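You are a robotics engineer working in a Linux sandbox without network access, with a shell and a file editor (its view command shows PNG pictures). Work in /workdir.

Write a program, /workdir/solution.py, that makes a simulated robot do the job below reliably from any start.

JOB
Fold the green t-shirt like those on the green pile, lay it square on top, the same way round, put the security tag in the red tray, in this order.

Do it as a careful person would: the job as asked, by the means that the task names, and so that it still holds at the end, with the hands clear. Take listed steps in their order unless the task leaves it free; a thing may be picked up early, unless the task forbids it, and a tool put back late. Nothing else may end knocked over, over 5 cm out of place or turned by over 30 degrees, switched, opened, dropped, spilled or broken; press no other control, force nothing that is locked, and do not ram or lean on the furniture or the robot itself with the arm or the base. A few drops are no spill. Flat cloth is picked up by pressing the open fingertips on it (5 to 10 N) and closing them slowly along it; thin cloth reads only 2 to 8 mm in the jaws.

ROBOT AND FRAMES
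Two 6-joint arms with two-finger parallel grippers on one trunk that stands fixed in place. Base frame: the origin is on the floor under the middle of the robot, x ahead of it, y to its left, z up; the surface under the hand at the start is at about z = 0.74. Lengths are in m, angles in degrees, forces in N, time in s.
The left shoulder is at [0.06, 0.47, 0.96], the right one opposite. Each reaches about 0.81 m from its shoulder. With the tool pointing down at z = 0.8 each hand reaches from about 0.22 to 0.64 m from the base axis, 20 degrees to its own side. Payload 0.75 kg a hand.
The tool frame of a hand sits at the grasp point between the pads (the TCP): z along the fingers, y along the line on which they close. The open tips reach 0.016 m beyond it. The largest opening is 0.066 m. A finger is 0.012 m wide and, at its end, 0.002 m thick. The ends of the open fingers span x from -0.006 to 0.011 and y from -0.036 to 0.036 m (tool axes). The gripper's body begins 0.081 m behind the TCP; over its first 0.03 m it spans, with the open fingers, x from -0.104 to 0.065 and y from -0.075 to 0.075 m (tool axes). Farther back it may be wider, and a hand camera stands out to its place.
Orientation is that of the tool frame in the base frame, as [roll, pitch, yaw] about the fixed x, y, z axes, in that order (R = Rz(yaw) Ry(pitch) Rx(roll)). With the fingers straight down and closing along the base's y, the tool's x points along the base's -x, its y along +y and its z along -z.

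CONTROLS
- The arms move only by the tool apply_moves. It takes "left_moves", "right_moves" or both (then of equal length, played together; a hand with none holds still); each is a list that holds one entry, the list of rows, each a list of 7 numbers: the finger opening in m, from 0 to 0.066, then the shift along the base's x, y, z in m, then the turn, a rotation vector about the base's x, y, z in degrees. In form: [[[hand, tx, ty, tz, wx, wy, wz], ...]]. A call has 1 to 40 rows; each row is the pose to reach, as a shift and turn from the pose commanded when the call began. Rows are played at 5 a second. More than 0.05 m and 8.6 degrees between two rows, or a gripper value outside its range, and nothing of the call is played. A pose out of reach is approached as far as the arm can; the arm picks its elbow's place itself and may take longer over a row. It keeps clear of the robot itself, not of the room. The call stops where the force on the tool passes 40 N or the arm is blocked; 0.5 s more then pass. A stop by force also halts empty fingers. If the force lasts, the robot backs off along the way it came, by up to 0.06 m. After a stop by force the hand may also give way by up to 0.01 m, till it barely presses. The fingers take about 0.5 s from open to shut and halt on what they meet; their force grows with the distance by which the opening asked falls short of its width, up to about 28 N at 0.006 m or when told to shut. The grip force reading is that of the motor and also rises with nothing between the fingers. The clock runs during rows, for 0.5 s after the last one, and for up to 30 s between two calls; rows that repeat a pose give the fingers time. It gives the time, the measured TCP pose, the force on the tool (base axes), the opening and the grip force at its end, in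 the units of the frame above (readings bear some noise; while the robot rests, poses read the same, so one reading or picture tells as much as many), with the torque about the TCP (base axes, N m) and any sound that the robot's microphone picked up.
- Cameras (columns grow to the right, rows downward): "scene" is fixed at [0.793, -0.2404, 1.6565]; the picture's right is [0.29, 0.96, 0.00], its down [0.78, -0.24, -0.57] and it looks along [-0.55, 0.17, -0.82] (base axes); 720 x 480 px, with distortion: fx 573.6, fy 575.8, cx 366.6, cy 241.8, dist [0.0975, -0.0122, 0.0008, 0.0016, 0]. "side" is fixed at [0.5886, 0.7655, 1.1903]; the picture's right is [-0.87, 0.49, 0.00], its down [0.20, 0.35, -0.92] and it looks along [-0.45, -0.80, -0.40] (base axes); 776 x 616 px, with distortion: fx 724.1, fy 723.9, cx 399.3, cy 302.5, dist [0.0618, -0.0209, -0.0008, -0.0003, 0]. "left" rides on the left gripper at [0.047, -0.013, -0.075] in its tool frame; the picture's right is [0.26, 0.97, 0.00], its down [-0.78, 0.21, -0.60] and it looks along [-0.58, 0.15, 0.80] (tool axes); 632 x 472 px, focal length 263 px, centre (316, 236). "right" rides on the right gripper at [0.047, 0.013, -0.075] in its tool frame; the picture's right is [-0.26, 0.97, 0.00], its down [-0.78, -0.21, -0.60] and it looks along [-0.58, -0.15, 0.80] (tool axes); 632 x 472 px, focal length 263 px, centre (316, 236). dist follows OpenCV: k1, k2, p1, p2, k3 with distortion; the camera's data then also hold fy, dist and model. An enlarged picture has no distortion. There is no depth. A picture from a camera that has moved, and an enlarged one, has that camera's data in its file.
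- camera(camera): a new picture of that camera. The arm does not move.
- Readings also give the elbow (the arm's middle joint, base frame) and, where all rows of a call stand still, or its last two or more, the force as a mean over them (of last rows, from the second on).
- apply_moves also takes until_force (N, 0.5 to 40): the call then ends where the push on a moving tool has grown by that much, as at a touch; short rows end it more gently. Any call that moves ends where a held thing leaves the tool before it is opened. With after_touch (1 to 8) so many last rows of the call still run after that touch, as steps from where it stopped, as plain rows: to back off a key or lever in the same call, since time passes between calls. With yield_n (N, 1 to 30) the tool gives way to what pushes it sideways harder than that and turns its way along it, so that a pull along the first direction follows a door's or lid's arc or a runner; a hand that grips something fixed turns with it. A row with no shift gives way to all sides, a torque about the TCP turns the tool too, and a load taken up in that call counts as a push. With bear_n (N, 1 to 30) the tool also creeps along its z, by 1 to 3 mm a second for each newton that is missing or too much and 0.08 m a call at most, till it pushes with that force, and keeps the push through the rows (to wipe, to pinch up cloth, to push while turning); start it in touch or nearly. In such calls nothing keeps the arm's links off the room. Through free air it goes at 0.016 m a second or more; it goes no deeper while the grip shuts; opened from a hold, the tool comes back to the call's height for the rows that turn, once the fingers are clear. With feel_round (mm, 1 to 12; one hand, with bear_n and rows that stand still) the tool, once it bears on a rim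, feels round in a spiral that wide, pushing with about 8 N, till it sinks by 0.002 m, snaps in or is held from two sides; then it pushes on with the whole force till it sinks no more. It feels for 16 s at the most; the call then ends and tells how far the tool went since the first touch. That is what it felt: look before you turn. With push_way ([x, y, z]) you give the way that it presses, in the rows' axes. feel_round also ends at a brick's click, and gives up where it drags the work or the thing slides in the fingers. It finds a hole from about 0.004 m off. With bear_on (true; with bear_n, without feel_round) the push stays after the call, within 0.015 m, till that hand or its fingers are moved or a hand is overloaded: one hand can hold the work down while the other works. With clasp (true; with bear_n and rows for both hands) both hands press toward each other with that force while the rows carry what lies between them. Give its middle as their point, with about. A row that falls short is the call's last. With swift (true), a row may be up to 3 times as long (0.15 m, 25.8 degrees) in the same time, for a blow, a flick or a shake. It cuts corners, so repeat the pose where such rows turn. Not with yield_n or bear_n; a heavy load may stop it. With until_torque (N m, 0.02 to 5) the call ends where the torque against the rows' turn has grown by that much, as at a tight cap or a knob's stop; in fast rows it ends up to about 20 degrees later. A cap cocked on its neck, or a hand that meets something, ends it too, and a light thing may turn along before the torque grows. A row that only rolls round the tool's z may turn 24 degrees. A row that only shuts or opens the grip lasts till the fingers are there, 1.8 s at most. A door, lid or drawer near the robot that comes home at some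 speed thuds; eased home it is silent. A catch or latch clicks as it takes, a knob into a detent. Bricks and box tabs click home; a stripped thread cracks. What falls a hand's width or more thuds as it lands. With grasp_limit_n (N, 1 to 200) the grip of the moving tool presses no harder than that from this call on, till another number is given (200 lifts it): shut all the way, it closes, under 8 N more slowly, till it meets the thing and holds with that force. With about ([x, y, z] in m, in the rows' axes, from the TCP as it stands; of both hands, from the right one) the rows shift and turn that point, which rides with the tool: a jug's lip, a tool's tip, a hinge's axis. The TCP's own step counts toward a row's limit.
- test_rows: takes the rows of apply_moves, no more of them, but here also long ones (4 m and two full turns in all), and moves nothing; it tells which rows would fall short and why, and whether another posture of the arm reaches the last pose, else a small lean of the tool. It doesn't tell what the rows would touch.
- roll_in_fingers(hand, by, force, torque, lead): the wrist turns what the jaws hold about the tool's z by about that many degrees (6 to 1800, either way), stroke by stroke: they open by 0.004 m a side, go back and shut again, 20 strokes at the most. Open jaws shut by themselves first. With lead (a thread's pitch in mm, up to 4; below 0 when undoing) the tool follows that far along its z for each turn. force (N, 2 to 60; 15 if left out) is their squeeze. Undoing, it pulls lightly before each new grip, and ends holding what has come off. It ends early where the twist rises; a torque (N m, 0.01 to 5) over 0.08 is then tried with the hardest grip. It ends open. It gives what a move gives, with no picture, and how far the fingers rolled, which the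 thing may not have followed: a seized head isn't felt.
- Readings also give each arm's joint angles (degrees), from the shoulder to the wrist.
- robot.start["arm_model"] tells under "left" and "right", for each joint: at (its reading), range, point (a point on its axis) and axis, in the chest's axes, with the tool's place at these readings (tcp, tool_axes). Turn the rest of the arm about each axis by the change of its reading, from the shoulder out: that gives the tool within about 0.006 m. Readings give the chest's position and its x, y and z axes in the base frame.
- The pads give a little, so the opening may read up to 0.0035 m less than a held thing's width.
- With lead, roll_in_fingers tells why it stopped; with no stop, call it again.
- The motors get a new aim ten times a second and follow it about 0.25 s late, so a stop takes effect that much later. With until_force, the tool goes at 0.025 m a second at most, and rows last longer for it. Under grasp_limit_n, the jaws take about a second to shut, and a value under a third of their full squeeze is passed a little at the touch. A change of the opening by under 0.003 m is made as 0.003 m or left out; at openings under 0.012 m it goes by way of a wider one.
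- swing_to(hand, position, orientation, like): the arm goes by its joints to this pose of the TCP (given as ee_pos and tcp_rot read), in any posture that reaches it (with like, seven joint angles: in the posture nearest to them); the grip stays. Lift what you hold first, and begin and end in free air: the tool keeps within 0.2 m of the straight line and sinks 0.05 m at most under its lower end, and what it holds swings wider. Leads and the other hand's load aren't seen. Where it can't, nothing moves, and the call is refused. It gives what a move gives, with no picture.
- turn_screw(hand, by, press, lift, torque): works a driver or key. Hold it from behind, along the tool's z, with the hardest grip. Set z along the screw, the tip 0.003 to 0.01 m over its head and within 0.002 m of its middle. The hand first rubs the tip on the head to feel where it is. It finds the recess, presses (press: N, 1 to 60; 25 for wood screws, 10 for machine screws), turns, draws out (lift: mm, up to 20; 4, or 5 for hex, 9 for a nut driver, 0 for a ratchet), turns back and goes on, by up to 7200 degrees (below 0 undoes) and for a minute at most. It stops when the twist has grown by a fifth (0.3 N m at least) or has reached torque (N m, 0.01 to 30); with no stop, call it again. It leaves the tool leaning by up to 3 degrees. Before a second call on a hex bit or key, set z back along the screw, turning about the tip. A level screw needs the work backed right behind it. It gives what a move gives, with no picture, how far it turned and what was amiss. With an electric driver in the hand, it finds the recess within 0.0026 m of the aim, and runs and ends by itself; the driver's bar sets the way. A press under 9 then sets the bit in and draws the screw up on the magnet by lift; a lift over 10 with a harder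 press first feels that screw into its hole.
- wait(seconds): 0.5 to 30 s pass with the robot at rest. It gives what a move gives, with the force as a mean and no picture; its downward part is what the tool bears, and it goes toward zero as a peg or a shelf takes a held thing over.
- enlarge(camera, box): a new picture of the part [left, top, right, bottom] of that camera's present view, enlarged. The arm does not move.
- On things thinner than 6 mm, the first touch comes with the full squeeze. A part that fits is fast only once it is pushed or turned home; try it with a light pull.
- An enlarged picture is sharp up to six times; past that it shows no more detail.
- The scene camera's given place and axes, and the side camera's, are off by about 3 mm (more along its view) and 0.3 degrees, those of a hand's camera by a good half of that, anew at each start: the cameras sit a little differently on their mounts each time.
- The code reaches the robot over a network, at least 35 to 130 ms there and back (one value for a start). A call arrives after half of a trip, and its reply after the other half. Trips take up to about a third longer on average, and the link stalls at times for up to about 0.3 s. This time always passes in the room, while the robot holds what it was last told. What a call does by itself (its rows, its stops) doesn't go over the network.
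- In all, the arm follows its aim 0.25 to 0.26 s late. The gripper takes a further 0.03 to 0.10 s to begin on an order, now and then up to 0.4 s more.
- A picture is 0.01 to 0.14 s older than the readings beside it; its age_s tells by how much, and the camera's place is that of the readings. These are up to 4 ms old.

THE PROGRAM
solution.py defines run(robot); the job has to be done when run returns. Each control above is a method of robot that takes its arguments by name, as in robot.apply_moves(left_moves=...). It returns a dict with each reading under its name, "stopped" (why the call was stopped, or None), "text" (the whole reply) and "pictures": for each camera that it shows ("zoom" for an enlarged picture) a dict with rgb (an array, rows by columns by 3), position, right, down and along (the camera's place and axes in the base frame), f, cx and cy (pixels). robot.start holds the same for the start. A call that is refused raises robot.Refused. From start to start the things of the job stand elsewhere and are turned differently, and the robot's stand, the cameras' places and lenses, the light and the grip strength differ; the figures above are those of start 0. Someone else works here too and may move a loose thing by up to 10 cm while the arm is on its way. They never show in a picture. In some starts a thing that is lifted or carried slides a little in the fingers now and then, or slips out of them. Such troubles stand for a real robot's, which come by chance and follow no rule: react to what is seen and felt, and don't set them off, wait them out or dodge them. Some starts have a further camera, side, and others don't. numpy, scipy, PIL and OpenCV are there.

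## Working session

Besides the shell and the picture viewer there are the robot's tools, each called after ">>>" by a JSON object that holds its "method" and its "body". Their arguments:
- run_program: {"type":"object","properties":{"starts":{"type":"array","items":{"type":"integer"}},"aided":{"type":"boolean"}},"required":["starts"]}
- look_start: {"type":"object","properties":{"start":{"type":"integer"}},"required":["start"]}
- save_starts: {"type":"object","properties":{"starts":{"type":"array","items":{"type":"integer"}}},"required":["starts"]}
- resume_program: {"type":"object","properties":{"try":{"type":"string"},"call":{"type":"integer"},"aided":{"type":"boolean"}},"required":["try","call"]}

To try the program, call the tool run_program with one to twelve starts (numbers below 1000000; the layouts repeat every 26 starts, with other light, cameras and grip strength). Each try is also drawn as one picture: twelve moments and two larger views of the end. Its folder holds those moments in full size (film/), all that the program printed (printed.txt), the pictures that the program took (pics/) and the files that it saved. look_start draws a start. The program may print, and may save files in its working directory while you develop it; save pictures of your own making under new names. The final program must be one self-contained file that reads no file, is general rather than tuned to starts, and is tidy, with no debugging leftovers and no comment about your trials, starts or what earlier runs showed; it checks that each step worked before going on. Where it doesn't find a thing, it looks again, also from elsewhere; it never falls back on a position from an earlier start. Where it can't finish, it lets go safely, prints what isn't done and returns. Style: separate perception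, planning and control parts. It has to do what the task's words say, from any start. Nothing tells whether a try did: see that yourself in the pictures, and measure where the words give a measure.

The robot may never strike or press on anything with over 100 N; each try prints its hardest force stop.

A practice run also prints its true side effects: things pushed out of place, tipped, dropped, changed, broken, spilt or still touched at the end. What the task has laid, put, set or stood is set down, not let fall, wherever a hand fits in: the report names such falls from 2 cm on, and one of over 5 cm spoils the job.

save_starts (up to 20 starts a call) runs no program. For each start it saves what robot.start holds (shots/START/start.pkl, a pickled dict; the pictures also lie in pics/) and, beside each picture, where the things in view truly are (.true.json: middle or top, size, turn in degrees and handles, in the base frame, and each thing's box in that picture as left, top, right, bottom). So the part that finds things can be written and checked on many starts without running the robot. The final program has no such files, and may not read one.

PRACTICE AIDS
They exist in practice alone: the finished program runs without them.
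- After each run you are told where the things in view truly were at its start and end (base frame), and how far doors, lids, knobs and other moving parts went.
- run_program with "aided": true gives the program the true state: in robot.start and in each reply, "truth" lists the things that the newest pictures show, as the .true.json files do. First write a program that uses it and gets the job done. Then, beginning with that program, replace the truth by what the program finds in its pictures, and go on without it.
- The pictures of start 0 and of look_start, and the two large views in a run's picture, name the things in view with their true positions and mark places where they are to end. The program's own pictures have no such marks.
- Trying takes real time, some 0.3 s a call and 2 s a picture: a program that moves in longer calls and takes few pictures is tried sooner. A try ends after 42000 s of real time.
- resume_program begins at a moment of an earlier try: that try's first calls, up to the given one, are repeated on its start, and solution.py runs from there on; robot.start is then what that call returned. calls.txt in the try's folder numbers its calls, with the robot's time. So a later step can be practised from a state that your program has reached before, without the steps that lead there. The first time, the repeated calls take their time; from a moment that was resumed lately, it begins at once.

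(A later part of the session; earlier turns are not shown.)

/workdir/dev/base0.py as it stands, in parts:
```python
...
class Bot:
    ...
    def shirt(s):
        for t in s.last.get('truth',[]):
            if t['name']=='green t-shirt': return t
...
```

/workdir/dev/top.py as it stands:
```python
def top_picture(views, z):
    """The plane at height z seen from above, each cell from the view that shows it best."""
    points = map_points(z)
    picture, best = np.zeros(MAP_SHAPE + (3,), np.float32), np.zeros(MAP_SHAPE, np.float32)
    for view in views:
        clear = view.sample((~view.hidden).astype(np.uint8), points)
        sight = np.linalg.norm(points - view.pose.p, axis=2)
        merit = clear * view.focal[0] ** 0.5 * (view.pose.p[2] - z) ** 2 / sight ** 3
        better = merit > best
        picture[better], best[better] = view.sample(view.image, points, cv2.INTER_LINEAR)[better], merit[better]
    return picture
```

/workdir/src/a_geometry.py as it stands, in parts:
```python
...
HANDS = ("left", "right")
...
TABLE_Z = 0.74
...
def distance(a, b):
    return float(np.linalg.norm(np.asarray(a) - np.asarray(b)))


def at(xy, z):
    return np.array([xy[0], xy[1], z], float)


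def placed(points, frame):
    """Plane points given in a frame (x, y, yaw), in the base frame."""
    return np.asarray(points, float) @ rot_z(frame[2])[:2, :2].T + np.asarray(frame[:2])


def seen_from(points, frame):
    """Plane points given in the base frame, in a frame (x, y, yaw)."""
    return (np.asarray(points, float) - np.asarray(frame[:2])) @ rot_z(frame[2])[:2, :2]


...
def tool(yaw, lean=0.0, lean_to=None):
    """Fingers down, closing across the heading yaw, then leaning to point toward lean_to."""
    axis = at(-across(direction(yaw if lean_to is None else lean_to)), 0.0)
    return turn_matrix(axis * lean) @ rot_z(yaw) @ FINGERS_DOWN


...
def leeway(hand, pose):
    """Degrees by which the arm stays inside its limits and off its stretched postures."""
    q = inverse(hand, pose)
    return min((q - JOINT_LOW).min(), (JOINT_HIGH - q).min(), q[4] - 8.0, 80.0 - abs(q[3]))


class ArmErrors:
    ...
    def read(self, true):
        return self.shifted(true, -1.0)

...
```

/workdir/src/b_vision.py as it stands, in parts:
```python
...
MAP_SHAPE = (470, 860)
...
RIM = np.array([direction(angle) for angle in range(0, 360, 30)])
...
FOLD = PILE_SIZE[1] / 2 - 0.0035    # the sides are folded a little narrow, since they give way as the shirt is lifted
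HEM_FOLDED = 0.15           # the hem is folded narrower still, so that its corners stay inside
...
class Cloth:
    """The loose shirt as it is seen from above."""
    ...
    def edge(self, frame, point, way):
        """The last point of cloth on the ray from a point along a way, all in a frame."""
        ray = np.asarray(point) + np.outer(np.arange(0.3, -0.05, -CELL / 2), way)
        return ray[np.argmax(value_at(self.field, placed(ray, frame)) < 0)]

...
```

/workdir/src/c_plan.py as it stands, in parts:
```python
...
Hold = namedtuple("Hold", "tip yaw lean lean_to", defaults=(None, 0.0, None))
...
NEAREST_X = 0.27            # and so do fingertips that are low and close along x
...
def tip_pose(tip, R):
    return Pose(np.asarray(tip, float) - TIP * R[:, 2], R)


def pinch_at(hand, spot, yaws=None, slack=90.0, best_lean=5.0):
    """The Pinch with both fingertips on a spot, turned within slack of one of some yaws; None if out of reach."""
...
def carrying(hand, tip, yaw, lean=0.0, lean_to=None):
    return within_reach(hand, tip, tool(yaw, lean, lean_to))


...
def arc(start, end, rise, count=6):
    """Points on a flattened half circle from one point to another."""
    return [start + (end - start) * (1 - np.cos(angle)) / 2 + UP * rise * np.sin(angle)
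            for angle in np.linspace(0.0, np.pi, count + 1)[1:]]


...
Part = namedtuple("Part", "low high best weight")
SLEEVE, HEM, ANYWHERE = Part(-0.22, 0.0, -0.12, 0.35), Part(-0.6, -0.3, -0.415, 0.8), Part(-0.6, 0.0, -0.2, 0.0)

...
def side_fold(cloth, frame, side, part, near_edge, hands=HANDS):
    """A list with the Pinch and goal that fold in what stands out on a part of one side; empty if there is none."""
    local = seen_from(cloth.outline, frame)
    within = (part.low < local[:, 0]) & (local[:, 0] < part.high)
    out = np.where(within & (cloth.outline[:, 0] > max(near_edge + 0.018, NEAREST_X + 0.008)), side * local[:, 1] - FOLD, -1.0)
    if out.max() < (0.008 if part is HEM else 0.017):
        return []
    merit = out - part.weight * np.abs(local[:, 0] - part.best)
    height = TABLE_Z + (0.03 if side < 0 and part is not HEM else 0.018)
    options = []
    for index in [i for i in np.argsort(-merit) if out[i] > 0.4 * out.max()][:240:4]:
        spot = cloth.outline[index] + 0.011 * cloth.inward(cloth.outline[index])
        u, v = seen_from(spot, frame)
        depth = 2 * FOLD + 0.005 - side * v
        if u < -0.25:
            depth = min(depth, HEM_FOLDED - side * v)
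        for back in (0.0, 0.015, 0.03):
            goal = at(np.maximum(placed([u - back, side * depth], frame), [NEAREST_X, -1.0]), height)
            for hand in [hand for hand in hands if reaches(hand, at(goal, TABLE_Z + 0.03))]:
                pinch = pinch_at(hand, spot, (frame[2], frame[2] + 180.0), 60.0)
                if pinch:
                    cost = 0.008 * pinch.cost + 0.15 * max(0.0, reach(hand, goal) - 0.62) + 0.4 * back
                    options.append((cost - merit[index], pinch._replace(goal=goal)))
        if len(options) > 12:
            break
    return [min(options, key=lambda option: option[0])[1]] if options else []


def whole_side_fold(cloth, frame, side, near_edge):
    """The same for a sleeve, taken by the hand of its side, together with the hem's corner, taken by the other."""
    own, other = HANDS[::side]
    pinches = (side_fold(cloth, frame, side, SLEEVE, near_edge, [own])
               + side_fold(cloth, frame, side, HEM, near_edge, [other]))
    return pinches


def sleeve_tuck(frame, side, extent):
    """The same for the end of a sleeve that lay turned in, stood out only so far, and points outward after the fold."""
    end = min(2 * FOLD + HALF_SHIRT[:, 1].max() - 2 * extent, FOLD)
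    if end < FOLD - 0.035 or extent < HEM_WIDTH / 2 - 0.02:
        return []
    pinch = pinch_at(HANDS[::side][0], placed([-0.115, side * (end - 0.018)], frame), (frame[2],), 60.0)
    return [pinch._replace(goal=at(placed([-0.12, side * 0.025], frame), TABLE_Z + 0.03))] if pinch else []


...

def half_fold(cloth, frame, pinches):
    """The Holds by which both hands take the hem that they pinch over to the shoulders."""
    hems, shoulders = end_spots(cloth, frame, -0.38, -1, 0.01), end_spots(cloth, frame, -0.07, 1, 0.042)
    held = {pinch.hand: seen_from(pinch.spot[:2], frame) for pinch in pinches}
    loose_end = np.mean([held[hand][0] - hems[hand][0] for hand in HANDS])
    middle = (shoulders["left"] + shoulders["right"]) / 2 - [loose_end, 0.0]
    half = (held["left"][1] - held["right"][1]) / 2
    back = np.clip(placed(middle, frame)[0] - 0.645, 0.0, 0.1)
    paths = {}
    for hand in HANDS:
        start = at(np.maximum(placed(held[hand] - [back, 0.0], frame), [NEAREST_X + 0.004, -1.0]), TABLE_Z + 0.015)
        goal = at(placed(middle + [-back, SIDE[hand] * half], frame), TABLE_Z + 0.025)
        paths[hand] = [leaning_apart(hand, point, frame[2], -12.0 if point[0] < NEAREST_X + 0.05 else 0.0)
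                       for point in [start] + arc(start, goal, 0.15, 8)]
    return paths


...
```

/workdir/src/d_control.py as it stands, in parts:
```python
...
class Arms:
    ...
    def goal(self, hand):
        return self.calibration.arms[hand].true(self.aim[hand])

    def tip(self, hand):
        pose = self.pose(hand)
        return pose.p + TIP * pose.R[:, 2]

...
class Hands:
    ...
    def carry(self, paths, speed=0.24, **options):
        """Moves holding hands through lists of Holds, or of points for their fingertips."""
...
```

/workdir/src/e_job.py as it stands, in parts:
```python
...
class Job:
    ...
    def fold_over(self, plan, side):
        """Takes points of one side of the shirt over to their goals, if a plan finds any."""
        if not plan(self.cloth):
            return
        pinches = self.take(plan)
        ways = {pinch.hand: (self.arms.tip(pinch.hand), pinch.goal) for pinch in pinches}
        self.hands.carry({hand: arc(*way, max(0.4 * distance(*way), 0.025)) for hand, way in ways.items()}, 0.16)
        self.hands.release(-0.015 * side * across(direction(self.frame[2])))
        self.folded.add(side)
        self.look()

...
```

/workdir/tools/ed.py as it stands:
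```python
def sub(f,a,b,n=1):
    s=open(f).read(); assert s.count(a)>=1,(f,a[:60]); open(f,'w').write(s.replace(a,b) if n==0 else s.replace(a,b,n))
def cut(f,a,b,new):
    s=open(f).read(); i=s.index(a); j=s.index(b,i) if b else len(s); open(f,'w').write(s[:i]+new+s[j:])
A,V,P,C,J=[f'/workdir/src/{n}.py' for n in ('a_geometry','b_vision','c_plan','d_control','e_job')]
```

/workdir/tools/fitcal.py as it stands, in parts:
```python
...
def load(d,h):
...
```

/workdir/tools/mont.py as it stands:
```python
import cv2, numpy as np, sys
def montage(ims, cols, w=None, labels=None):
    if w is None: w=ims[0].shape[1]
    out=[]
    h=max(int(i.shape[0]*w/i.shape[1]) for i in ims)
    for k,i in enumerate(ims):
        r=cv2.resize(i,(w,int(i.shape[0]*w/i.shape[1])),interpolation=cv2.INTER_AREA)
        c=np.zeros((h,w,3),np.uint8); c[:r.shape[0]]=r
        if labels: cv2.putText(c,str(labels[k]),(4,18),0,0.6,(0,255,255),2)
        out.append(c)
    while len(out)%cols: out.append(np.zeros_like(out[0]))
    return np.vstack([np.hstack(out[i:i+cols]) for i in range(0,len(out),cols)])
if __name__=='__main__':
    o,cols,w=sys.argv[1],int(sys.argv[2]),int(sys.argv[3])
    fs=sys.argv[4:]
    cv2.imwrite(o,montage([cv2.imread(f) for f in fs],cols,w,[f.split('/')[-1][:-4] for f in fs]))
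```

View /workdir/view/a.png

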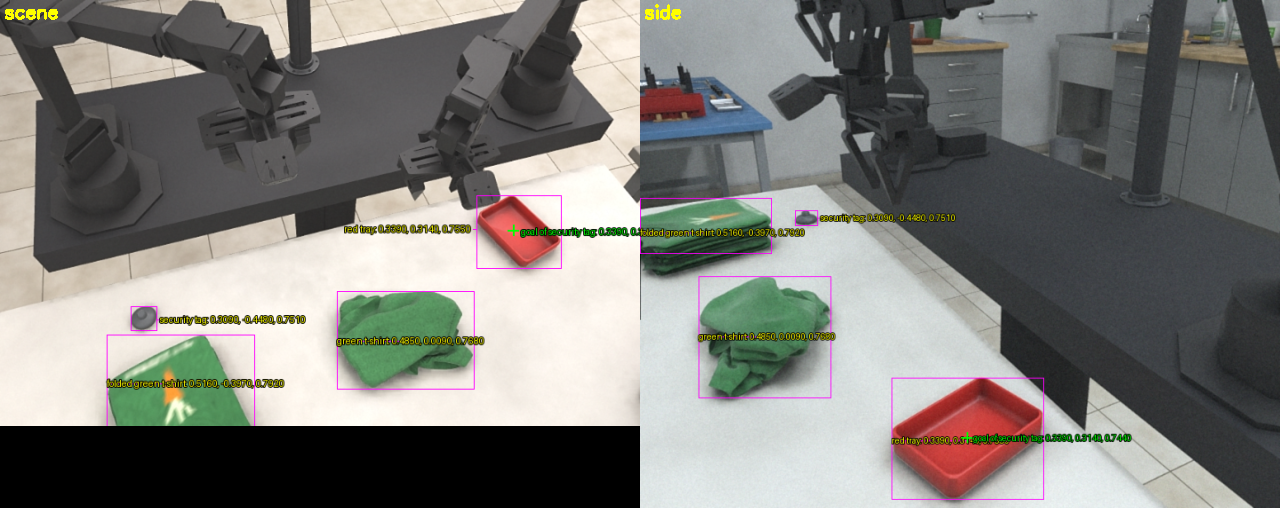

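```bash
cd /workdir && cat dev/v22.py | head -12 | cut -c1-200; python3 - <<'E'
exec(open('/workdir/tools/ed.py').read())
sub(P,'''    within = (part.low < local[:, 0]) & (local[:, 0] < part.high)
    out = np.where(within & (cloth.outline[:, 0] > max(near_edge + 0.018, NEAREST_X + 0.008)), side * local[:, 1] - FOLD, -1.0)
''','''    within = (part.low < local[:, 0]) & (local[:, 0] < part.high) & (cloth.outline[:, 0] > near_edge + 0.018)
    out = np.where(within, side * local[:, 1] - FOLD, -1.0)
''')
sub(P,'Part(-0.6, -0.3, -0.415, 0.8)','Part(-0.6, -0.3, -0.39, 0.8)')
cut(P,'def whole_side_fold(','def sleeve_tuck(','''HEM_WAY = [0.305, 55.0, 0.011]


def corner_fold(cloth, frame, side, near_edge, hand):
    """The same for a corner of the hem, taken by the hand from across the shirt."""
    def side_spot(u):
        return cloth.edge(frame, (u, 0.0), (0.0, side)) - [0.0, side * HEM_WAY[2]]

    hem = cloth.edge(frame, side_spot(-0.33) - [0.0, 0.015 * side], (-1.0, 0.0))
    u = hem[0] + max(0.01, max(near_edge + 0.02, HEM_WAY[0]) - placed(hem, frame)[0])
    v = side_spot(max(u, hem[0] + 0.02))[1]
    pinch = u < -0.33 and side * v > FOLD + 0.02 and pinch_at(hand, placed([u, v], frame), [HEM_WAY[1] * side], 10.0)
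    return [pinch._replace(goal=at(placed([u, side * HEM_FOLDED - v], frame), TABLE_Z + 0.018))] if pinch else []


def whole_side_fold(cloth, frame, side, near_edge):
    """The same for a sleeve and the hem's corner below it, which both hands take over together."""
    own, other = HANDS[::side]
    return side_fold(cloth, frame, side, SLEEVE, near_edge, [own]) + corner_fold(cloth, frame, side, near_edge, other)


''')
sub(P,'''def half_fold(cloth''','''def fold_path(pinch, start):
    """The Holds by which a hand takes what it has pinched at a point over to its goal."""
    rise = max(0.4 * distance(start, pinch.goal), 0.025)
    return [Hold(point, pinch.yaw, pinch.lean) for point in arc(start, pinch.goal, rise)]


def half_fold(cloth''')
sub(J,'''        ways = {pinch.hand: (self.arms.tip(pinch.hand), pinch.goal) for pinch in pinches}
        self.hands.carry({hand: arc(*way, max(0.4 * distance(*way), 0.025)) for hand, way in ways.items()}, 0.16)
''','''        self.hands.carry({pinch.hand: fold_path(pinch, self.arms.tip(pinch.hand)) for pinch in pinches}, 0.16)
''')
E
cat > tools/twofold.py <<'E'
exec(open('/workdir/tools/lib.py').read())
G=np.array([(x,y,z) for x in (-0.025,0.025) for y in np.linspace(-0.075,0.075,7) for z in (-0.081,-0.11)]+[(x,y,z) for x in (-0.104,-0.07) for y in (-0.025,0.025) for z in (-0.081,-0.12)]+[(x,y,z) for x in (0.07,0.04) for y in (-0.035,0,0.035) for z in (-0.06,-0.1)]+[(*(0.04*r),z) for r in RIM for z in (-0.14,-0.17,-0.2,-0.23)])
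W=lambda P:G@P.R.T+P.p
def g3(a,b): return np.linalg.norm(W(a)[:,None]-W(b),axis=2).min()
def stand(P): w=W(P); return np.maximum(w[:,0]-0.18,w[:,2]-0.84).min()
for way in ([0.305,55.0,0.011],[0.275,90.0,0.013]):
  HEM_WAY[:]=way; R=[]
  for f in sorted(glob.glob('runs/02[3468]_*/s*_fold_sides.st')):
    D=pickle.load(open(f,'rb')); cl=Cloth(np.unpackbits(D['mask'])[:470*860].reshape(MAP_SHAPE)>0,False); fr=D['job']['frame']; near=D['edges'][0]
    for side in (1,-1):
        ps=whole_side_fold(cl,fr,side,near)
        if len(ps)<2: print('single',f,side,[p.hand for p in ps]); continue
        paths=[[tip_pose(p.spot,tool(p.yaw,p.lean))]+[carrying(p.hand,*h) for h in fold_path(p,p.spot)] for p in ps]; q=ps[1]
        R.append([*1000*seen_from(q.spot[:2],fr)*[1,side],q.yaw*side,q.lean,ps[0].yaw*side,ps[0].lean,1000*min(map(g3,*paths)),1000*min(map(stand,paths[1])),min(leeway(p.hand,P) for p,pa in zip(ps,paths) for P in pa)])
  print(way,'u v yaw lean syaw slean gap stand leeway'); print(np.round(np.percentile(R,[0,5,50,95,100],axis=0)))
E
python3 tools/twofold.py | tr -s ' '
```

```text
_drape=Job.drape
def _many(J,T):
    pile=J.pile; L=T.length; P=PILE_TOP; low=TABLE_Z+L+0.005; end=PILE_SIZE[0]/2-L-0.003
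    tail=[(end+0.012,P+0.04,160),(end,P+0.014,180)]
    base=[(FOOT,T.high,90),(FOOT,low,90),(0.05,low-0.005,110),(-0.03,P+0.1,125)]
    V={'base':(base,0.12),
       'higher':([(FOOT,T.high,90),(0.14,P+L-0.025,90),(0.05,P+L-0.045,110),(-0.03,P+0.115,125)],0.12),
       'ontop':([(0.125,T.high,90),(0.115,P+L-0.01,90),(0.04,P+L-0.035,110),(-0.04,P+0.125,125)],0.12),
       'slack':([s+(0.0,0.014) for s in base],0.12),
       'toe':([s+(0.0,0.006,25.0) for s in base],0.12),
       'ahead':([(s[0]+0.025*(i<2),*s[1:],28.0) for i,s in enumerate(base)],0.12),
       'fast':([(FOOT,T.high,90),(0.1,P+L-0.03,100),(0.0,P+0.12,120)],0.245)}
[0.305, 55.0, 0.011] u v yaw lean syaw slean gap stand leeway
[[-423. 137. 55. 15. -14. 5. 40. 10. -3.]
 [-415. 141. 55. 15. -4. 5. 60. 14. 1.]
 [-393. 147. 55. 25. -0. 5. 87. 24. 3.]
 [-359. 153. 55. 35. 3. 10. 124. 45. 4.]
 [-343. 156. 55. 35. 5. 15. 129. 60. 5.]]
[0.275, 90.0, 0.013] u v yaw lean syaw slean gap stand leeway
[[-433. 133. 90. 10. -14. 5. 41. 10. -3.]
 [-427. 137. 90. 15. -4. 5. 53. 16. 1.]
 [-418. 144. 90. 25. -0. 5. 101. 23. 3.]
 [-359. 151. 90. 30. 3. 10. 119. 84. 5.]
 [-343. 153. 90. 40. 5. 15. 124. 85. 5.]]
```

```bash
cd /workdir && cat src/c_plan.py
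```

```text
# ======================================================================
# Planning: postures
# ======================================================================

Pinch = namedtuple("Pinch", "hand spot yaw lean cost goal", defaults=(None,))
Hold = namedtuple("Hold", "tip yaw lean lean_to", defaults=(None, 0.0, None))
Box = namedtuple("Box", "frame size top")
GRIPPER_EDGES = {-0.081: [(-0.104, -0.075), (-0.104, 0.075), (0.065, 0.075), (0.065, -0.075), (-0.104, -0.075)],
                 -0.06: [(0.07, -0.035), (0.07, 0.035)]}
GRIPPER_BODY = np.array([at(point, z) for z, corners in GRIPPER_EDGES.items() for point in along_path(corners, 0.03)])
OPEN_FINGERS = np.array([(0.0, side * y, z) for side in (1, -1) for y, z in ((0.036, TIP), (0.05, -0.02))])
STAND_X = 0.195             # the gripper's body has to stay ahead of the robot's stand
NEAREST_X = 0.27            # and so do fingertips that are low and close along x
PILE_GYRATION = 0.08        # the mean distance of the pile's friction from its middle


def looking(position, target, yaw, inset=3.0):
    """The tool pose at a position that has a target some degrees inside the clear part of its camera's picture."""
    sight = np.asarray(target) - position
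    lean = np.degrees(np.arctan2(np.hypot(sight[0], sight[1]), -sight[2]))
    return Pose(np.asarray(position, float), tool(yaw, lean, bearing(sight)) @ rot_y(inset))


def drawn_in(hand, point, radius):
    """A point, drawn toward a hand's shoulder until it lies within a radius of it."""
    beyond = max(reach(hand, point) - radius, 0.0)
    return np.asarray(point, float) - at(beyond * direction(heading(hand, point)), 0.0)


def overhead_poses(pile, along):
    """Two poses of the right hand whose camera looks down across the pile, as steeply as the reach allows."""
    points = [at(placed([along, aside], pile), 1.11) for aside in (0.04, -0.08)]
    target = at(placed([along, 0.0], pile), PILE_TOP)
    for radius in np.arange(0.54, 0.37, -0.02):
        shift = min((drawn_in("right", point, radius) - point for point in points), key=lambda shift: shift[0])
        poses = [looking(point + shift, target, pile[2] + 15.0, 4.0) for point in points]
        if min(leeway("right", pose) for pose in poses) > 4.0:
            break
    return poses


def lookouts(x, y):
    """Two sets of Holds from which the hands that reach there see a place from above."""
    hands = [hand for hand in HANDS if y * SIDE[hand] > -0.2]
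    if len(hands) == 2:
        return [{hand: Hold((x, y + 0.19 * SIDE[hand], z), -98.0 * SIDE[hand], lean) for hand in hands}
                for z, lean in ((1.08, 0.0), (1.11, 27.0))]
    return [{hand: Hold((max(x - 0.06, 0.3), y - aside * SIDE[hand], 1.08), yaw * SIDE[hand]) for hand in hands}
            for aside, yaw in ((-0.09, -60.0), (0.07, 30.0))]


def survey_poses(hand):
    """Varied postures from which a hand's camera sees the table."""
    side = SIDE[hand]
    places = (((0.34, 0.16, 1.17), (0.42, 0.05), 0), ((0.30, 0.34, 1.12), (0.48, 0.15), -35),
              ((0.34, 0.52, 1.15), (0.38, 0.35), 10), ((0.52, 0.46, 1.12), (0.60, 0.42), 0),
              ((0.50, 0.26, 1.06), (0.47, 0.28), -45), ((0.40, 0.30, 1.05), (0.38, 0.12), 25),
              ((0.45, 0.17, 1.15), (0.62, 0.08), 0))
    poses = [looking(np.array([p[0], side * p[1], p[2]]), at((t[0], side * t[1]), TABLE_Z), side * yaw)
             for p, t, yaw in places]
    return poses + [carrying(hand, np.array([0.46, side * y, 1.09]), -98.0 * side, lean)
                    for y, lean in ((0.21, 0.0), (0.36, 20.0))]


def tip_pose(tip, R):
    return Pose(np.asarray(tip, float) - TIP * R[:, 2], R)


def pinch_at(hand, spot, yaws=None, slack=90.0, best_lean=5.0):
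    """The Pinch with both fingertips on a spot, turned within slack of one of some yaws; None if out of reach."""
    outward = heading(hand, spot)
    if reach(hand, spot) > 0.76:
        return None
    options = []
    for wish in (outward, outward + 180.0) if yaws is None else yaws:
        for off in np.arange(-slack, slack + 0.1, 10.0):
            turn = wrap(wish + off - outward)
            if abs(turn) < 125.0:
                options += [(abs(lean - best_lean) / 30.0 + abs(off) / slack + abs(turn) / 300.0, outward + turn, lean)
                            for lean in np.arange(-30.0, 45.1, 5.0)]
    for cost, yaw, lean in sorted(options):
        if min(leeway(hand, tip_pose(at(spot, TABLE_Z + z), tool(yaw, lean))) for z in (-0.003, 0.04)) > 1.0:
            return Pinch(hand, at(spot, TABLE_Z), yaw, lean, cost)
    return None


def pinch_pair(spots, closing):
    """Pinches of both hands that close along a heading and lean apart as far as the grippers need; or None."""
    needed = (0.238 - distance(*spots.values())) / 0.0022
    turns = (90.0,) if needed > 0.0 else (90.0, -90.0)
    yaws = {hand: [closing - turn * SIDE[hand] for turn in turns] for hand in HANDS}
    for best_lean in np.arange(5.0, 40.1, 5.0):
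        pinches = [pinch_at(hand, spots[hand], yaws[hand], 30.0, best_lean) for hand in HANDS]
        if None not in pinches and sum(pinch.lean for pinch in pinches) >= needed:
            return pinches
    return None


def leaning_apart(hand, tip, axis, ahead=0.0):
    """The Hold at a point that closes along an axis, its fingers pointing toward the other hand and ahead."""
    for inward in (30.0, 25.0, 20.0, 15.0):
        lean = np.array([ahead, -SIDE[hand] * inward])
        hold = Hold(tip, axis - 90.0 * SIDE[hand], float(np.linalg.norm(lean)), axis + bearing(lean))
        if leeway(hand, carrying(hand, *hold)) > 1.0:
            break
    return hold


def pressing(start, end, z, turn=0.0):
    """The nearer hand and its poses, fingertips level, that go from one point to another as they turn."""
    _, hand, outward = min(max((reach(hand, point), hand, heading(hand, point)) for point in (start, end))
                           for hand in HANDS)
    poses = []
    for part in np.linspace(0.0, 1.0, 5):
        options = [tip_pose(at(start + (end - start) * part, z), tool(outward + (part - 0.5) * turn, lean))
                   for lean in np.arange(0.0, 45.1, 5.0)]
        options = [pose for pose in options
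                   if min(leeway(hand, pose), leeway(hand, Pose(pose.p + 0.03 * UP, pose.R))) > 2.0]
        if not options:
            raise Trouble("a thing to be slid is out of reach")
        poses.append(options[0])
    return hand, poses


def shoving(frame, point, normal):
    """The right hand's pose, low at a point of a frame, that faces along a normal; None if it does not fit."""
    for lean in (15.0, 10.0, 5.0, 0.0):
        pose = tip_pose(at(placed(point, frame), TABLE_Z + 0.013), tool(frame[2] + normal, lean))
        if leeway("right", pose) > 2.0 and (GRIPPER_BODY @ pose.R[0]).min() + pose.p[0] > STAND_X:
            return pose
    return None


def pile_push(pile, goal, tag):
    """The frame nearest to a goal that a push on a side takes the pile to, and the hand's poses; None if none helps.

    The pile follows the two fingertips as long as the force that its motion asks for passes between them.
    Errors count more where they cannot be undone: the hand reaches neither the far side of the pile,
    nor its left side from afar, nor its near side close to the robot's stand."""
    def error(frame):
        ahead, left = frame[:2] - goal[:2] + [0.006 + 0.06 * distance(frame[:2], pile[:2]), 0.0]
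        weight = np.interp(reach("right", frame[:2] + [0.0, 0.125]), (0.62, 0.7), (1.0, 3.0))
        cornered = max(min(0.43, goal[0] - 0.02) - frame[0], 0.0)
        return np.hypot(ahead, max(weight * left, -left)) + 3.0 * cornered + abs(wrap(frame[2] - goal[2])) / 600.0

    options = []
    pushes = product((0, -90, 90), range(-24, 25, 8), np.geomspace(0.015, 0.17, 9), range(-30, 31, 5))
    for normal, slant, length, turn in pushes:
        depth, width = np.array(PILE_SIZE if normal == 0 else PILE_SIZE[::-1]) / 2
        ahead, aside = direction(slant)
        lever = -(depth * aside + PILE_GYRATION ** 2 * np.radians(turn) / length) / ahead
        frames = [frame_from(np.r_[part * length * direction(normal + slant + part * turn / 2), part * turn], pile)
                  for part in ((0.0, 0.33, 0.67, 1.0) if abs(lever) < width - 0.025 else ())]
        if frames and error(frames[-1]) < error(pile) - 0.008:
            points = [placed([out - depth, np.clip(lever, 0.05 - width, width - 0.05)], (0.0, 0.0, normal))
                      for out in (-0.03, -0.002)]
            options.append((error(frames[-1]) + 0.1 * abs(lever), frames, points, normal))
    for _, frames, (outside, touch), normal in sorted(options, key=lambda option: option[0]):
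        way = [(pile, outside)] + [(frame, touch) for frame in frames] + [(frames[-1], outside)]
        poses = [shoving(frame, point, normal) for frame, point in way]
        swept = hull(rectangle(*PILE_SIZE, frames[1]), rectangle(*PILE_SIZE, frames[-1]))
        if (None not in poses and min(distance(pose.p[:2], tag[:2]) for pose in poses) > TAG_RADIUS + 0.045
                and gap(swept, tag[None, :2]) > TAG_RADIUS):
            return frames[-1], poses
    return None


def reaches(hand, tip):
    return leeway(hand, carrying(hand, tip, heading(hand, tip))) > 1.0


def carrying(hand, tip, yaw, lean=0.0, lean_to=None):
    return within_reach(hand, tip, tool(yaw, lean, lean_to))


def raised(hand, pose, by, aside=(0.0, 0.0)):
    """A pose that much higher, drawn toward the shoulder as far as the reach asks."""
    inward = -at(direction(heading(hand, pose.p)), 0.0)
    poses = [Pose(pose.p + at(aside, by) + back * inward, pose.R) for back in np.arange(0.0, by + 0.01, 0.005)]
    return max(poses, key=lambda pose: min(leeway(hand, pose), 2.0))


def halfway(hand, start, end):
    """The pose between two others, turned the way round that the wrist can go."""
    return Pose((start.p + end.p) / 2, forward(hand, (inverse(hand, start) + inverse(hand, end)) / 2).R)


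def within_reach(hand, tip, wish):
    """The pose with the fingertips at a point, leaning outward from the one wished as far as the reach asks."""
    outward = heading(hand, tip)
    best, most = None, -np.inf
    for tilt in sorted(np.arange(-40.0, 111.0, 5.0), key=abs):
        pose = tip_pose(tip, turn_matrix(at(-across(direction(outward)), 0.0) * tilt) @ wish)
        room = min(leeway(hand, pose), 1000.0 * (clearance(pose) - TABLE_Z))
        if room > 3.0:
            return pose
        shortfall = room - 1000.0 * max(0.0, distance(pose.p - WRIST * pose.R[:, 2], SHOULDER[hand]) - 0.6)
        if shortfall > most:
            best, most = pose, shortfall
    return best


def clearance(pose):
    """The height of the lowest point of the gripper's body and camera."""
    return float((GRIPPER_BODY @ pose.R[2]).min() + pose.p[2])


def crowding(pose, box):
    """How far the gripper and its open fingers come into the room around a Box, or into the robot's stand."""
    points = np.vstack([GRIPPER_BODY, OPEN_FINGERS]) @ pose.R.T + pose.p
    outside = (np.abs(seen_from(points[:, :2], box.frame)) - np.array(box.size[:2]) / 2).max(1)
    return max(np.minimum(0.025 - outside, box.top + 0.02 - points[:, 2]).max(), STAND_X - points[:, 0].min(), 0.0)


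def level_holds(hand, way, boxes, closing=None):
    """Holds of one lean in which a hand fits between Boxes at the points of a way and turns little on it.

    At the last point the fingers close along the heading given."""
    def cost(point, yaw, lean):
        pose = tip_pose(point, tool(yaw, lean))
        return 200.0 * max(crowding(pose, box) for box in boxes) + max(0.0, 3.0 - leeway(hand, pose))

    yaws = heading(hand, np.mean(way, axis=0)) + np.arange(-135.0, 136.0, 15.0)
    turning = ((yaws[:, None] - yaws) / 60.0) ** 2
    options = []
    for lean in (0.0, 10.0, 20.0, -15.0):
        totals, chains = abs(lean) / 30.0 + np.abs(yaws - yaws.mean()) / 400.0, [[] for _ in yaws]
        for point in way:
            chains = [chains[before] + [Hold(point, yaw, lean)]
                      for before, yaw in zip((totals + turning).argmin(1), yaws)]
            totals = (totals + turning).min(1) + [cost(point, yaw, lean) for yaw in yaws]
        if closing is not None:
            totals += np.abs((yaws - closing) % 180.0 - 90.0) / 40.0
        options.append((totals.min(), chains[totals.argmin()]))
    return min(options, key=lambda option: option[0])[1]


def arc(start, end, rise, count=6):
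    """Points on a flattened half circle from one point to another."""
    return [start + (end - start) * (1 - np.cos(angle)) / 2 + UP * rise * np.sin(angle)
            for angle in np.linspace(0.0, np.pi, count + 1)[1:]]


# ======================================================================
# Planning: the use of the table
# ======================================================================

SHIRT_OUTLINE = both_halves(HALF_SHIRT)
BODY_OUTLINE = both_halves(HALF_SHIRT[[0, 1, 2, 3, 4, 7, 8, 9]])
TABLE_LENGTH = 1.29
FOOT = PILE_SIZE[0] / 2 + 0.04      # the hanging package is let down this far ahead of the middle of the pile


def hull(*polygons):
    return cv2.convexHull(np.vstack(polygons).astype(np.float32))[:, 0].astype(float)


def gap(polygon, other):
    """The least distance from a polygon to the outline of another; negative where they overlap."""
    contour = np.asarray(polygon, np.float32) * 1000.0
    return min(-cv2.pointPolygonTest(contour, tuple(1000.0 * point), True)
               for point in along_path(np.vstack([other, other[:1]]))) / 1000.0


class Table:
    """Where the shirt is worked on, and where the other things stand meanwhile."""

    def __init__(self, near_edge, left_edge):
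        self.near, self.left, self.right = near_edge, left_edge, left_edge - TABLE_LENGTH
        self.y = min(max(0.015, self.right + 0.55), left_edge - 0.41)
        hem = max(near_edge + 0.012, NEAREST_X) if near_edge < 0.285 else NEAREST_X
        self.spread = np.array([hem + SHIRT_LENGTH, self.y, 0.0])
        self.turning = np.array([max(0.385, near_edge + 0.145), self.y + 0.13, -38.0])
        self.lifting = np.r_[max(0.385, near_edge + 0.08), self.turning[1:]]
        self.swept = hull(placed(SHIRT_OUTLINE, self.spread), rectangle(0.02, 0.38, (NEAREST_X, self.y, 0.0)))

    def tray_berth(self, tray):
        """Where the tray is out of the shirt's way; None if it is so already."""
        taken = hull(self.swept, self.turning[:2] + 0.15 * RIM)
        if tray[1] > self.y and gap(taken, rectangle(*TRAY_SIZE[:2], tray)) > 0.04:
            return None
        return np.array([max(self.near + 0.1, 0.33), min(self.left - 0.07, self.y + 0.38), 0.0])

    def pile_berth(self, pile):
        """Where the pile is out of the shirt's way: as near its place as may be."""
        for y in np.arange(pile[1], min(pile[1], self.right + 0.125) - 0.005, -0.01):
            berth = np.array([pile[0], y, pile[2]])
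            if gap(self.swept, rectangle(*PILE_SIZE, berth)) > 0.025:
                break
        return berth

    def pile_dock(self, pile, package=None, pinch=None):
        """The nearest place for the pile at which both hands can lay the folded shirt on it.

        It leaves room for the package, a polygon, and for the right hand's Pinch on it."""
        package = rectangle(*PILE_SIZE, self.lifting) if package is None else package
        nearest = max(self.near + 0.105, 0.412)
        places = map(np.array, product(nearest + np.arange(0.0, 0.1, 0.02), np.arange(-0.24, -0.1, 0.01),
                                       {max(pile[2], least) for least in (-10.0, 0.0, 10.0)}))
        gripper = pinch and tip_pose(pinch.spot, tool(pinch.yaw, pinch.lean))

        def shortfall(place):
            strain = max(reach("left", placed([FOOT, 0.07], place)) - 0.735, 0.0)
            crowded = crowding(gripper, Box(place, PILE_SIZE, PILE_TOP)) if gripper else 0.0
            return strain + crowded + max(0.03 - gap(package, rectangle(*PILE_SIZE, place)), 0.0)

        return min(places, key=lambda place: 20.0 * shortfall(place) + distance(place[:2], pile[:2])
                   + abs(place[2] - pile[2]) / 150.0)

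    def tag_berth(self, tag, piles):
        """The nearest spot where the tag is clear of the shirt and of the pile's way; None if it is so already."""
        taken = (self.swept, hull(*[rectangle(PILE_SIZE[0] + 0.03, PILE_SIZE[1] + 0.03, pile) for pile in piles]))

        def room(spot):
            return min(gap(polygon, spot + TAG_RADIUS * RIM) for polygon in taken)

        if room(tag[:2]) > 0.045:
            return None
        spots = [np.array([x, y]) for x in np.arange(max(self.near + 0.04, 0.29), 0.6, 0.02)
                 for y in np.arange(max(self.right + 0.05, -0.75), -0.25, 0.02)]
        return min(spots, key=lambda spot: 20.0 * max(0.065 - room(spot), 0.0) + distance(spot, tag[:2]))

    def tag_leg(self, tag, tray, pile):
        """The hand that moves the tag next, and whereto: the tray, or a spot where the other hand takes over."""
        both = {hand: max(reach(hand, tag), reach(hand, tray)) for hand in HANDS}
        if min(both.values()) < 0.62:
            return min(both, key=both.get), tray
        margins = ((rectangle(*PILE_SIZE, pile), 0.1), (rectangle(*TRAY_SIZE[:2], tray), 0.04))

        def cost(spot):
            crowded = sum(max(margin - gap(polygon, spot + TAG_RADIUS * RIM), 0.0) for polygon, margin in margins)
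            return max(reach("left", spot), reach("right", spot), 0.56) + 3.0 * crowded

        spots = map(np.array, product(np.arange(max(self.near + 0.06, 0.31), 0.5, 0.02), np.arange(-0.14, 0.15, 0.02)))
        return nearer_hand(tag), min(spots, key=cost)

    def tag_way(self, hand, start, goal, pile, tray):
        """Points from table to table that lead low round the pile if there is room, else over it; both are Boxes."""
        outline = rectangle(*PILE_SIZE, pile.frame)
        usable = [corner for corner in rectangle(PILE_SIZE[0] + 0.13, PILE_SIZE[1] + 0.13, pile.frame)
                  if corner[0] > max(self.near + 0.02, NEAREST_X + 0.01) and reach(hand, corner) < 0.69]
        ways = [np.array([start[:2], *via, goal[:2]])
                for via in [[]] + [[a] for a in usable] + [[a, b] for a in usable for b in usable if a is not b]]
        least = min(0.05, gap(outline, ways[0][:1]) - 0.002)
        way = min((way for way in ways if gap(outline, np.vstack([way, way[::-1]])) > least),
                  key=lambda way: np.linalg.norm(np.diff(way, axis=0), axis=1).sum(), default=None)
        points, z = along_path(ways[0] if way is None else way, 0.04), TABLE_Z + 0.028
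        if gap(rectangle(*TRAY_SIZE[:2], tray.frame), points) < 0.05:
            z = tray.top + 0.021
        if way is None:
            z = pile.top + 0.02
        return [at(start, TABLE_Z + 0.003)] + [at(point, z) for point in points] + [at(goal, TABLE_Z + 0.009)]


# ======================================================================
# Planning: how the shirt is folded
# ======================================================================

# A part of the shirt's side: its span along the shirt, where it is best taken, and how much that counts.
Part = namedtuple("Part", "low high best weight")
SLEEVE, HEM, ANYWHERE = Part(-0.22, 0.0, -0.12, 0.35), Part(-0.6, -0.3, -0.39, 0.8), Part(-0.6, 0.0, -0.2, 0.0)


def farthest_for_both(y, span, z):
    """The largest x at which both hands reach their ends of a span."""
    return next((x for x in np.arange(0.74, 0.4, -0.01)
                 if all(reaches(hand, np.array([x, y + SIDE[hand] * span / 2, z])) for hand in HANDS)), 0.4)


def tip_pinch(cloth, hand, tip):
    return pinch_at(hand, tip + 0.012 * cloth.inward(tip))


def hem_pinches(cloth, hem):
    """Pinches at both corners of the spread shirt's hem."""
    corners = {hand: cloth.corner(np.r_[placed([0.0, SIDE[hand] * HEM_WIDTH / 2], hem), hem[2]],
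                                  np.array([-1.0, SIDE[hand]])) for hand in HANDS}
    return pinch_pair({hand: placed([0.01, -0.02 * SIDE[hand]], (*corners[hand], hem[2])) for hand in HANDS}, hem[2])


def hem_to_lift(cloth):
    """The frame of the hem, if it lies straight and toward the robot, or to one side where both hands reach it."""
    hems = [hem for misfit, hem in cloth.hems() if misfit < HEM_MISFIT]
    facing = [hem for hem in hems if abs(wrap(hem[2])) < 40.0]
    aside = [hem for hem in hems
             if not facing and cloth.area > 0.09 and abs(wrap(hem[2])) < 110.0 and hem_pinches(cloth, hem)]
    return next(iter(facing + aside), None)


def end_spots(cloth, frame, u, way, inset):
    """Spots in a frame, just inside both corners of the end of a strip that lies one way from u."""
    sides = {hand: cloth.edge(frame, (u, 0.0), (0.0, SIDE[hand]))[1] for hand in HANDS}
    margin = np.interp(sides["left"] - sides["right"], (0.115, 0.141, 0.175, 0.193), (0.004, 0.017, 0.017, 0.024))
    starts = {hand: (u - 0.04 * way, sides[hand] - margin * SIDE[hand]) for hand in HANDS}
    return {hand: cloth.edge(frame, starts[hand], (way, 0.0)) - [inset * way, 0.0] for hand in HANDS}


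def side_fold(cloth, frame, side, part, near_edge, hands=HANDS):
    """A list with the Pinch and goal that fold in what stands out on a part of one side; empty if there is none."""
    local = seen_from(cloth.outline, frame)
    within = (part.low < local[:, 0]) & (local[:, 0] < part.high) & (cloth.outline[:, 0] > near_edge + 0.018)
    out = np.where(within, side * local[:, 1] - FOLD, -1.0)
    if out.max() < (0.008 if part is HEM else 0.017):
        return []
    merit = out - part.weight * np.abs(local[:, 0] - part.best)
    height = TABLE_Z + (0.03 if side < 0 and part is not HEM else 0.018)
    options = []
    for index in [i for i in np.argsort(-merit) if out[i] > 0.4 * out.max()][:240:4]:
        spot = cloth.outline[index] + 0.011 * cloth.inward(cloth.outline[index])
        u, v = seen_from(spot, frame)
        depth = 2 * FOLD + 0.005 - side * v
        if u < -0.25:
            depth = min(depth, HEM_FOLDED - side * v)
        for back in (0.0, 0.015, 0.03):
            goal = at(np.maximum(placed([u - back, side * depth], frame), [NEAREST_X, -1.0]), height)
            for hand in [hand for hand in hands if reaches(hand, at(goal, TABLE_Z + 0.03))]:
                pinch = pinch_at(hand, spot, (frame[2], frame[2] + 180.0), 60.0)
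                if pinch:
                    cost = 0.008 * pinch.cost + 0.15 * max(0.0, reach(hand, goal) - 0.62) + 0.4 * back
                    options.append((cost - merit[index], pinch._replace(goal=goal)))
        if len(options) > 12:
            break
    return [min(options, key=lambda option: option[0])[1]] if options else []


HEM_WAY = [0.305, 55.0, 0.011]


def corner_fold(cloth, frame, side, near_edge, hand):
    """The same for a corner of the hem, taken by the hand from across the shirt."""
    def side_spot(u):
        return cloth.edge(frame, (u, 0.0), (0.0, side)) - [0.0, side * HEM_WAY[2]]

    hem = cloth.edge(frame, side_spot(-0.33) - [0.0, 0.015 * side], (-1.0, 0.0))
    u = hem[0] + max(0.01, max(near_edge + 0.02, HEM_WAY[0]) - placed(hem, frame)[0])
    v = side_spot(max(u, hem[0] + 0.02))[1]
    pinch = u < -0.33 and side * v > FOLD + 0.02 and pinch_at(hand, placed([u, v], frame), [HEM_WAY[1] * side], 10.0)
    return [pinch._replace(goal=at(placed([u, side * HEM_FOLDED - v], frame), TABLE_Z + 0.018))] if pinch else []


def whole_side_fold(cloth, frame, side, near_edge):
    """The same for a sleeve and the hem's corner below it, which both hands take over together."""
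    own, other = HANDS[::side]
    return side_fold(cloth, frame, side, SLEEVE, near_edge, [own]) + corner_fold(cloth, frame, side, near_edge, other)


def sleeve_tuck(frame, side, extent):
    """The same for the end of a sleeve that lay turned in, stood out only so far, and points outward after the fold."""
    end = min(2 * FOLD + HALF_SHIRT[:, 1].max() - 2 * extent, FOLD)
    if end < FOLD - 0.035 or extent < HEM_WIDTH / 2 - 0.02:
        return []
    pinch = pinch_at(HANDS[::side][0], placed([-0.115, side * (end - 0.018)], frame), (frame[2],), 60.0)
    return [pinch._replace(goal=at(placed([-0.12, side * 0.025], frame), TABLE_Z + 0.03))] if pinch else []


def end_pinches(cloth, frame, u, way, inset, nearest=NEAREST_X):
    """Pinches of both hands at the corners of the end of a strip; None if there are none."""
    spots = {hand: placed(spot, frame) for hand, spot in end_spots(cloth, frame, u, way, inset).items()}
    return pinch_pair({hand: np.maximum(spot, [nearest, -1.0]) for hand, spot in spots.items()}, frame[2])


def fold_path(pinch, start):
    """The Holds by which a hand takes what it has pinched at a point over to its goal."""
    rise = max(0.4 * distance(start, pinch.goal), 0.025)
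    return [Hold(point, pinch.yaw, pinch.lean) for point in arc(start, pinch.goal, rise)]


def half_fold(cloth, frame, pinches):
    """The Holds by which both hands take the hem that they pinch over to the shoulders."""
    hems, shoulders = end_spots(cloth, frame, -0.38, -1, 0.01), end_spots(cloth, frame, -0.07, 1, 0.042)
    held = {pinch.hand: seen_from(pinch.spot[:2], frame) for pinch in pinches}
    loose_end = np.mean([held[hand][0] - hems[hand][0] for hand in HANDS])
    middle = (shoulders["left"] + shoulders["right"]) / 2 - [loose_end, 0.0]
    half = (held["left"][1] - held["right"][1]) / 2
    back = np.clip(placed(middle, frame)[0] - 0.645, 0.0, 0.1)
    paths = {}
    for hand in HANDS:
        start = at(np.maximum(placed(held[hand] - [back, 0.0], frame), [NEAREST_X + 0.004, -1.0]), TABLE_Z + 0.015)
        goal = at(placed(middle + [-back, SIDE[hand] * half], frame), TABLE_Z + 0.025)
        paths[hand] = [leaning_apart(hand, point, frame[2], -12.0 if point[0] < NEAREST_X + 0.05 else 0.0)
                       for point in [start] + arc(start, goal, 0.15, 8)]
    return paths


class Transfer:
    """The Holds by which both hands lift a package by its crease and draw it onto the pile from beyond."""

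    def __init__(self, package, size, pinches):
        left, right = (seen_from(pinch.spot[:2], package) for pinch in pinches)
        (self.u, self.v), (self.skew, self.half) = (left + right) / 2, (left - right) / 2
        self.package, self.length = package, size[0] / 2 + self.u
        self.high = PILE_TOP + self.length + 0.025

    def holds(self, stages):
        """A stage gives a frame, the hands' place along it, their height, and how far the held end is turned over."""
        def hold(hand, frame, u, z, over):
            along, above = SIDE[hand] * self.skew * direction(over)
            spot = placed([u + along, self.v + SIDE[hand] * self.half], frame)
            return leaning_apart(hand, at(spot, z + above), frame[2])

        return {hand: [hold(hand, *stage) for stage in stages] for hand in HANDS}

    def lift(self, pile):
        back = self.u - 0.3 * self.length
        between = np.r_[placed([back, 0.0], self.package) + placed([FOOT, 0.0], pile), self.package[2] + pile[2]] / 2
        rising = [(self.package, self.u - part * self.length, TABLE_Z + rise * self.length, over)
                  for part, rise, over in ((0.02, 0.2, 30), (0.15, 0.65, 70), (0.4, 1.0, 90))]
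        hanging = [(frame, u, self.high, 90) for frame, u in ((self.package, back), (between, 0.0), (pile, FOOT))]
        return self.holds(rising + hanging)

    def lay(self, pile):
        touch, end = PILE_TOP + self.length - 0.015, 0.018 - self.length / 2
        return self.holds([(pile, *stage) for stage in (
            (0.1, touch, 90), (0.045, touch - 0.03, 110), (-0.03, PILE_TOP + 0.105, 125),
            (end + 0.012, PILE_TOP + 0.04, 160), (end, PILE_TOP + 0.012, 180))])


def collar_offset(top, pile):
    """How far to the left of the pile's middle line the collar of its top shirt lies."""
    return seen_from(placed([PILE_SIZE[0] / 2, 0.0], top), pile)[1]


def collar_slide(top, pile):
    """A spot on the chest of the top shirt, and whereto it is slid to bring the collar onto the pile's middle line."""
    spot = placed([0.03, 0.0], top)
    return spot, spot - collar_offset(top, pile) * across(direction(pile[2]))
```

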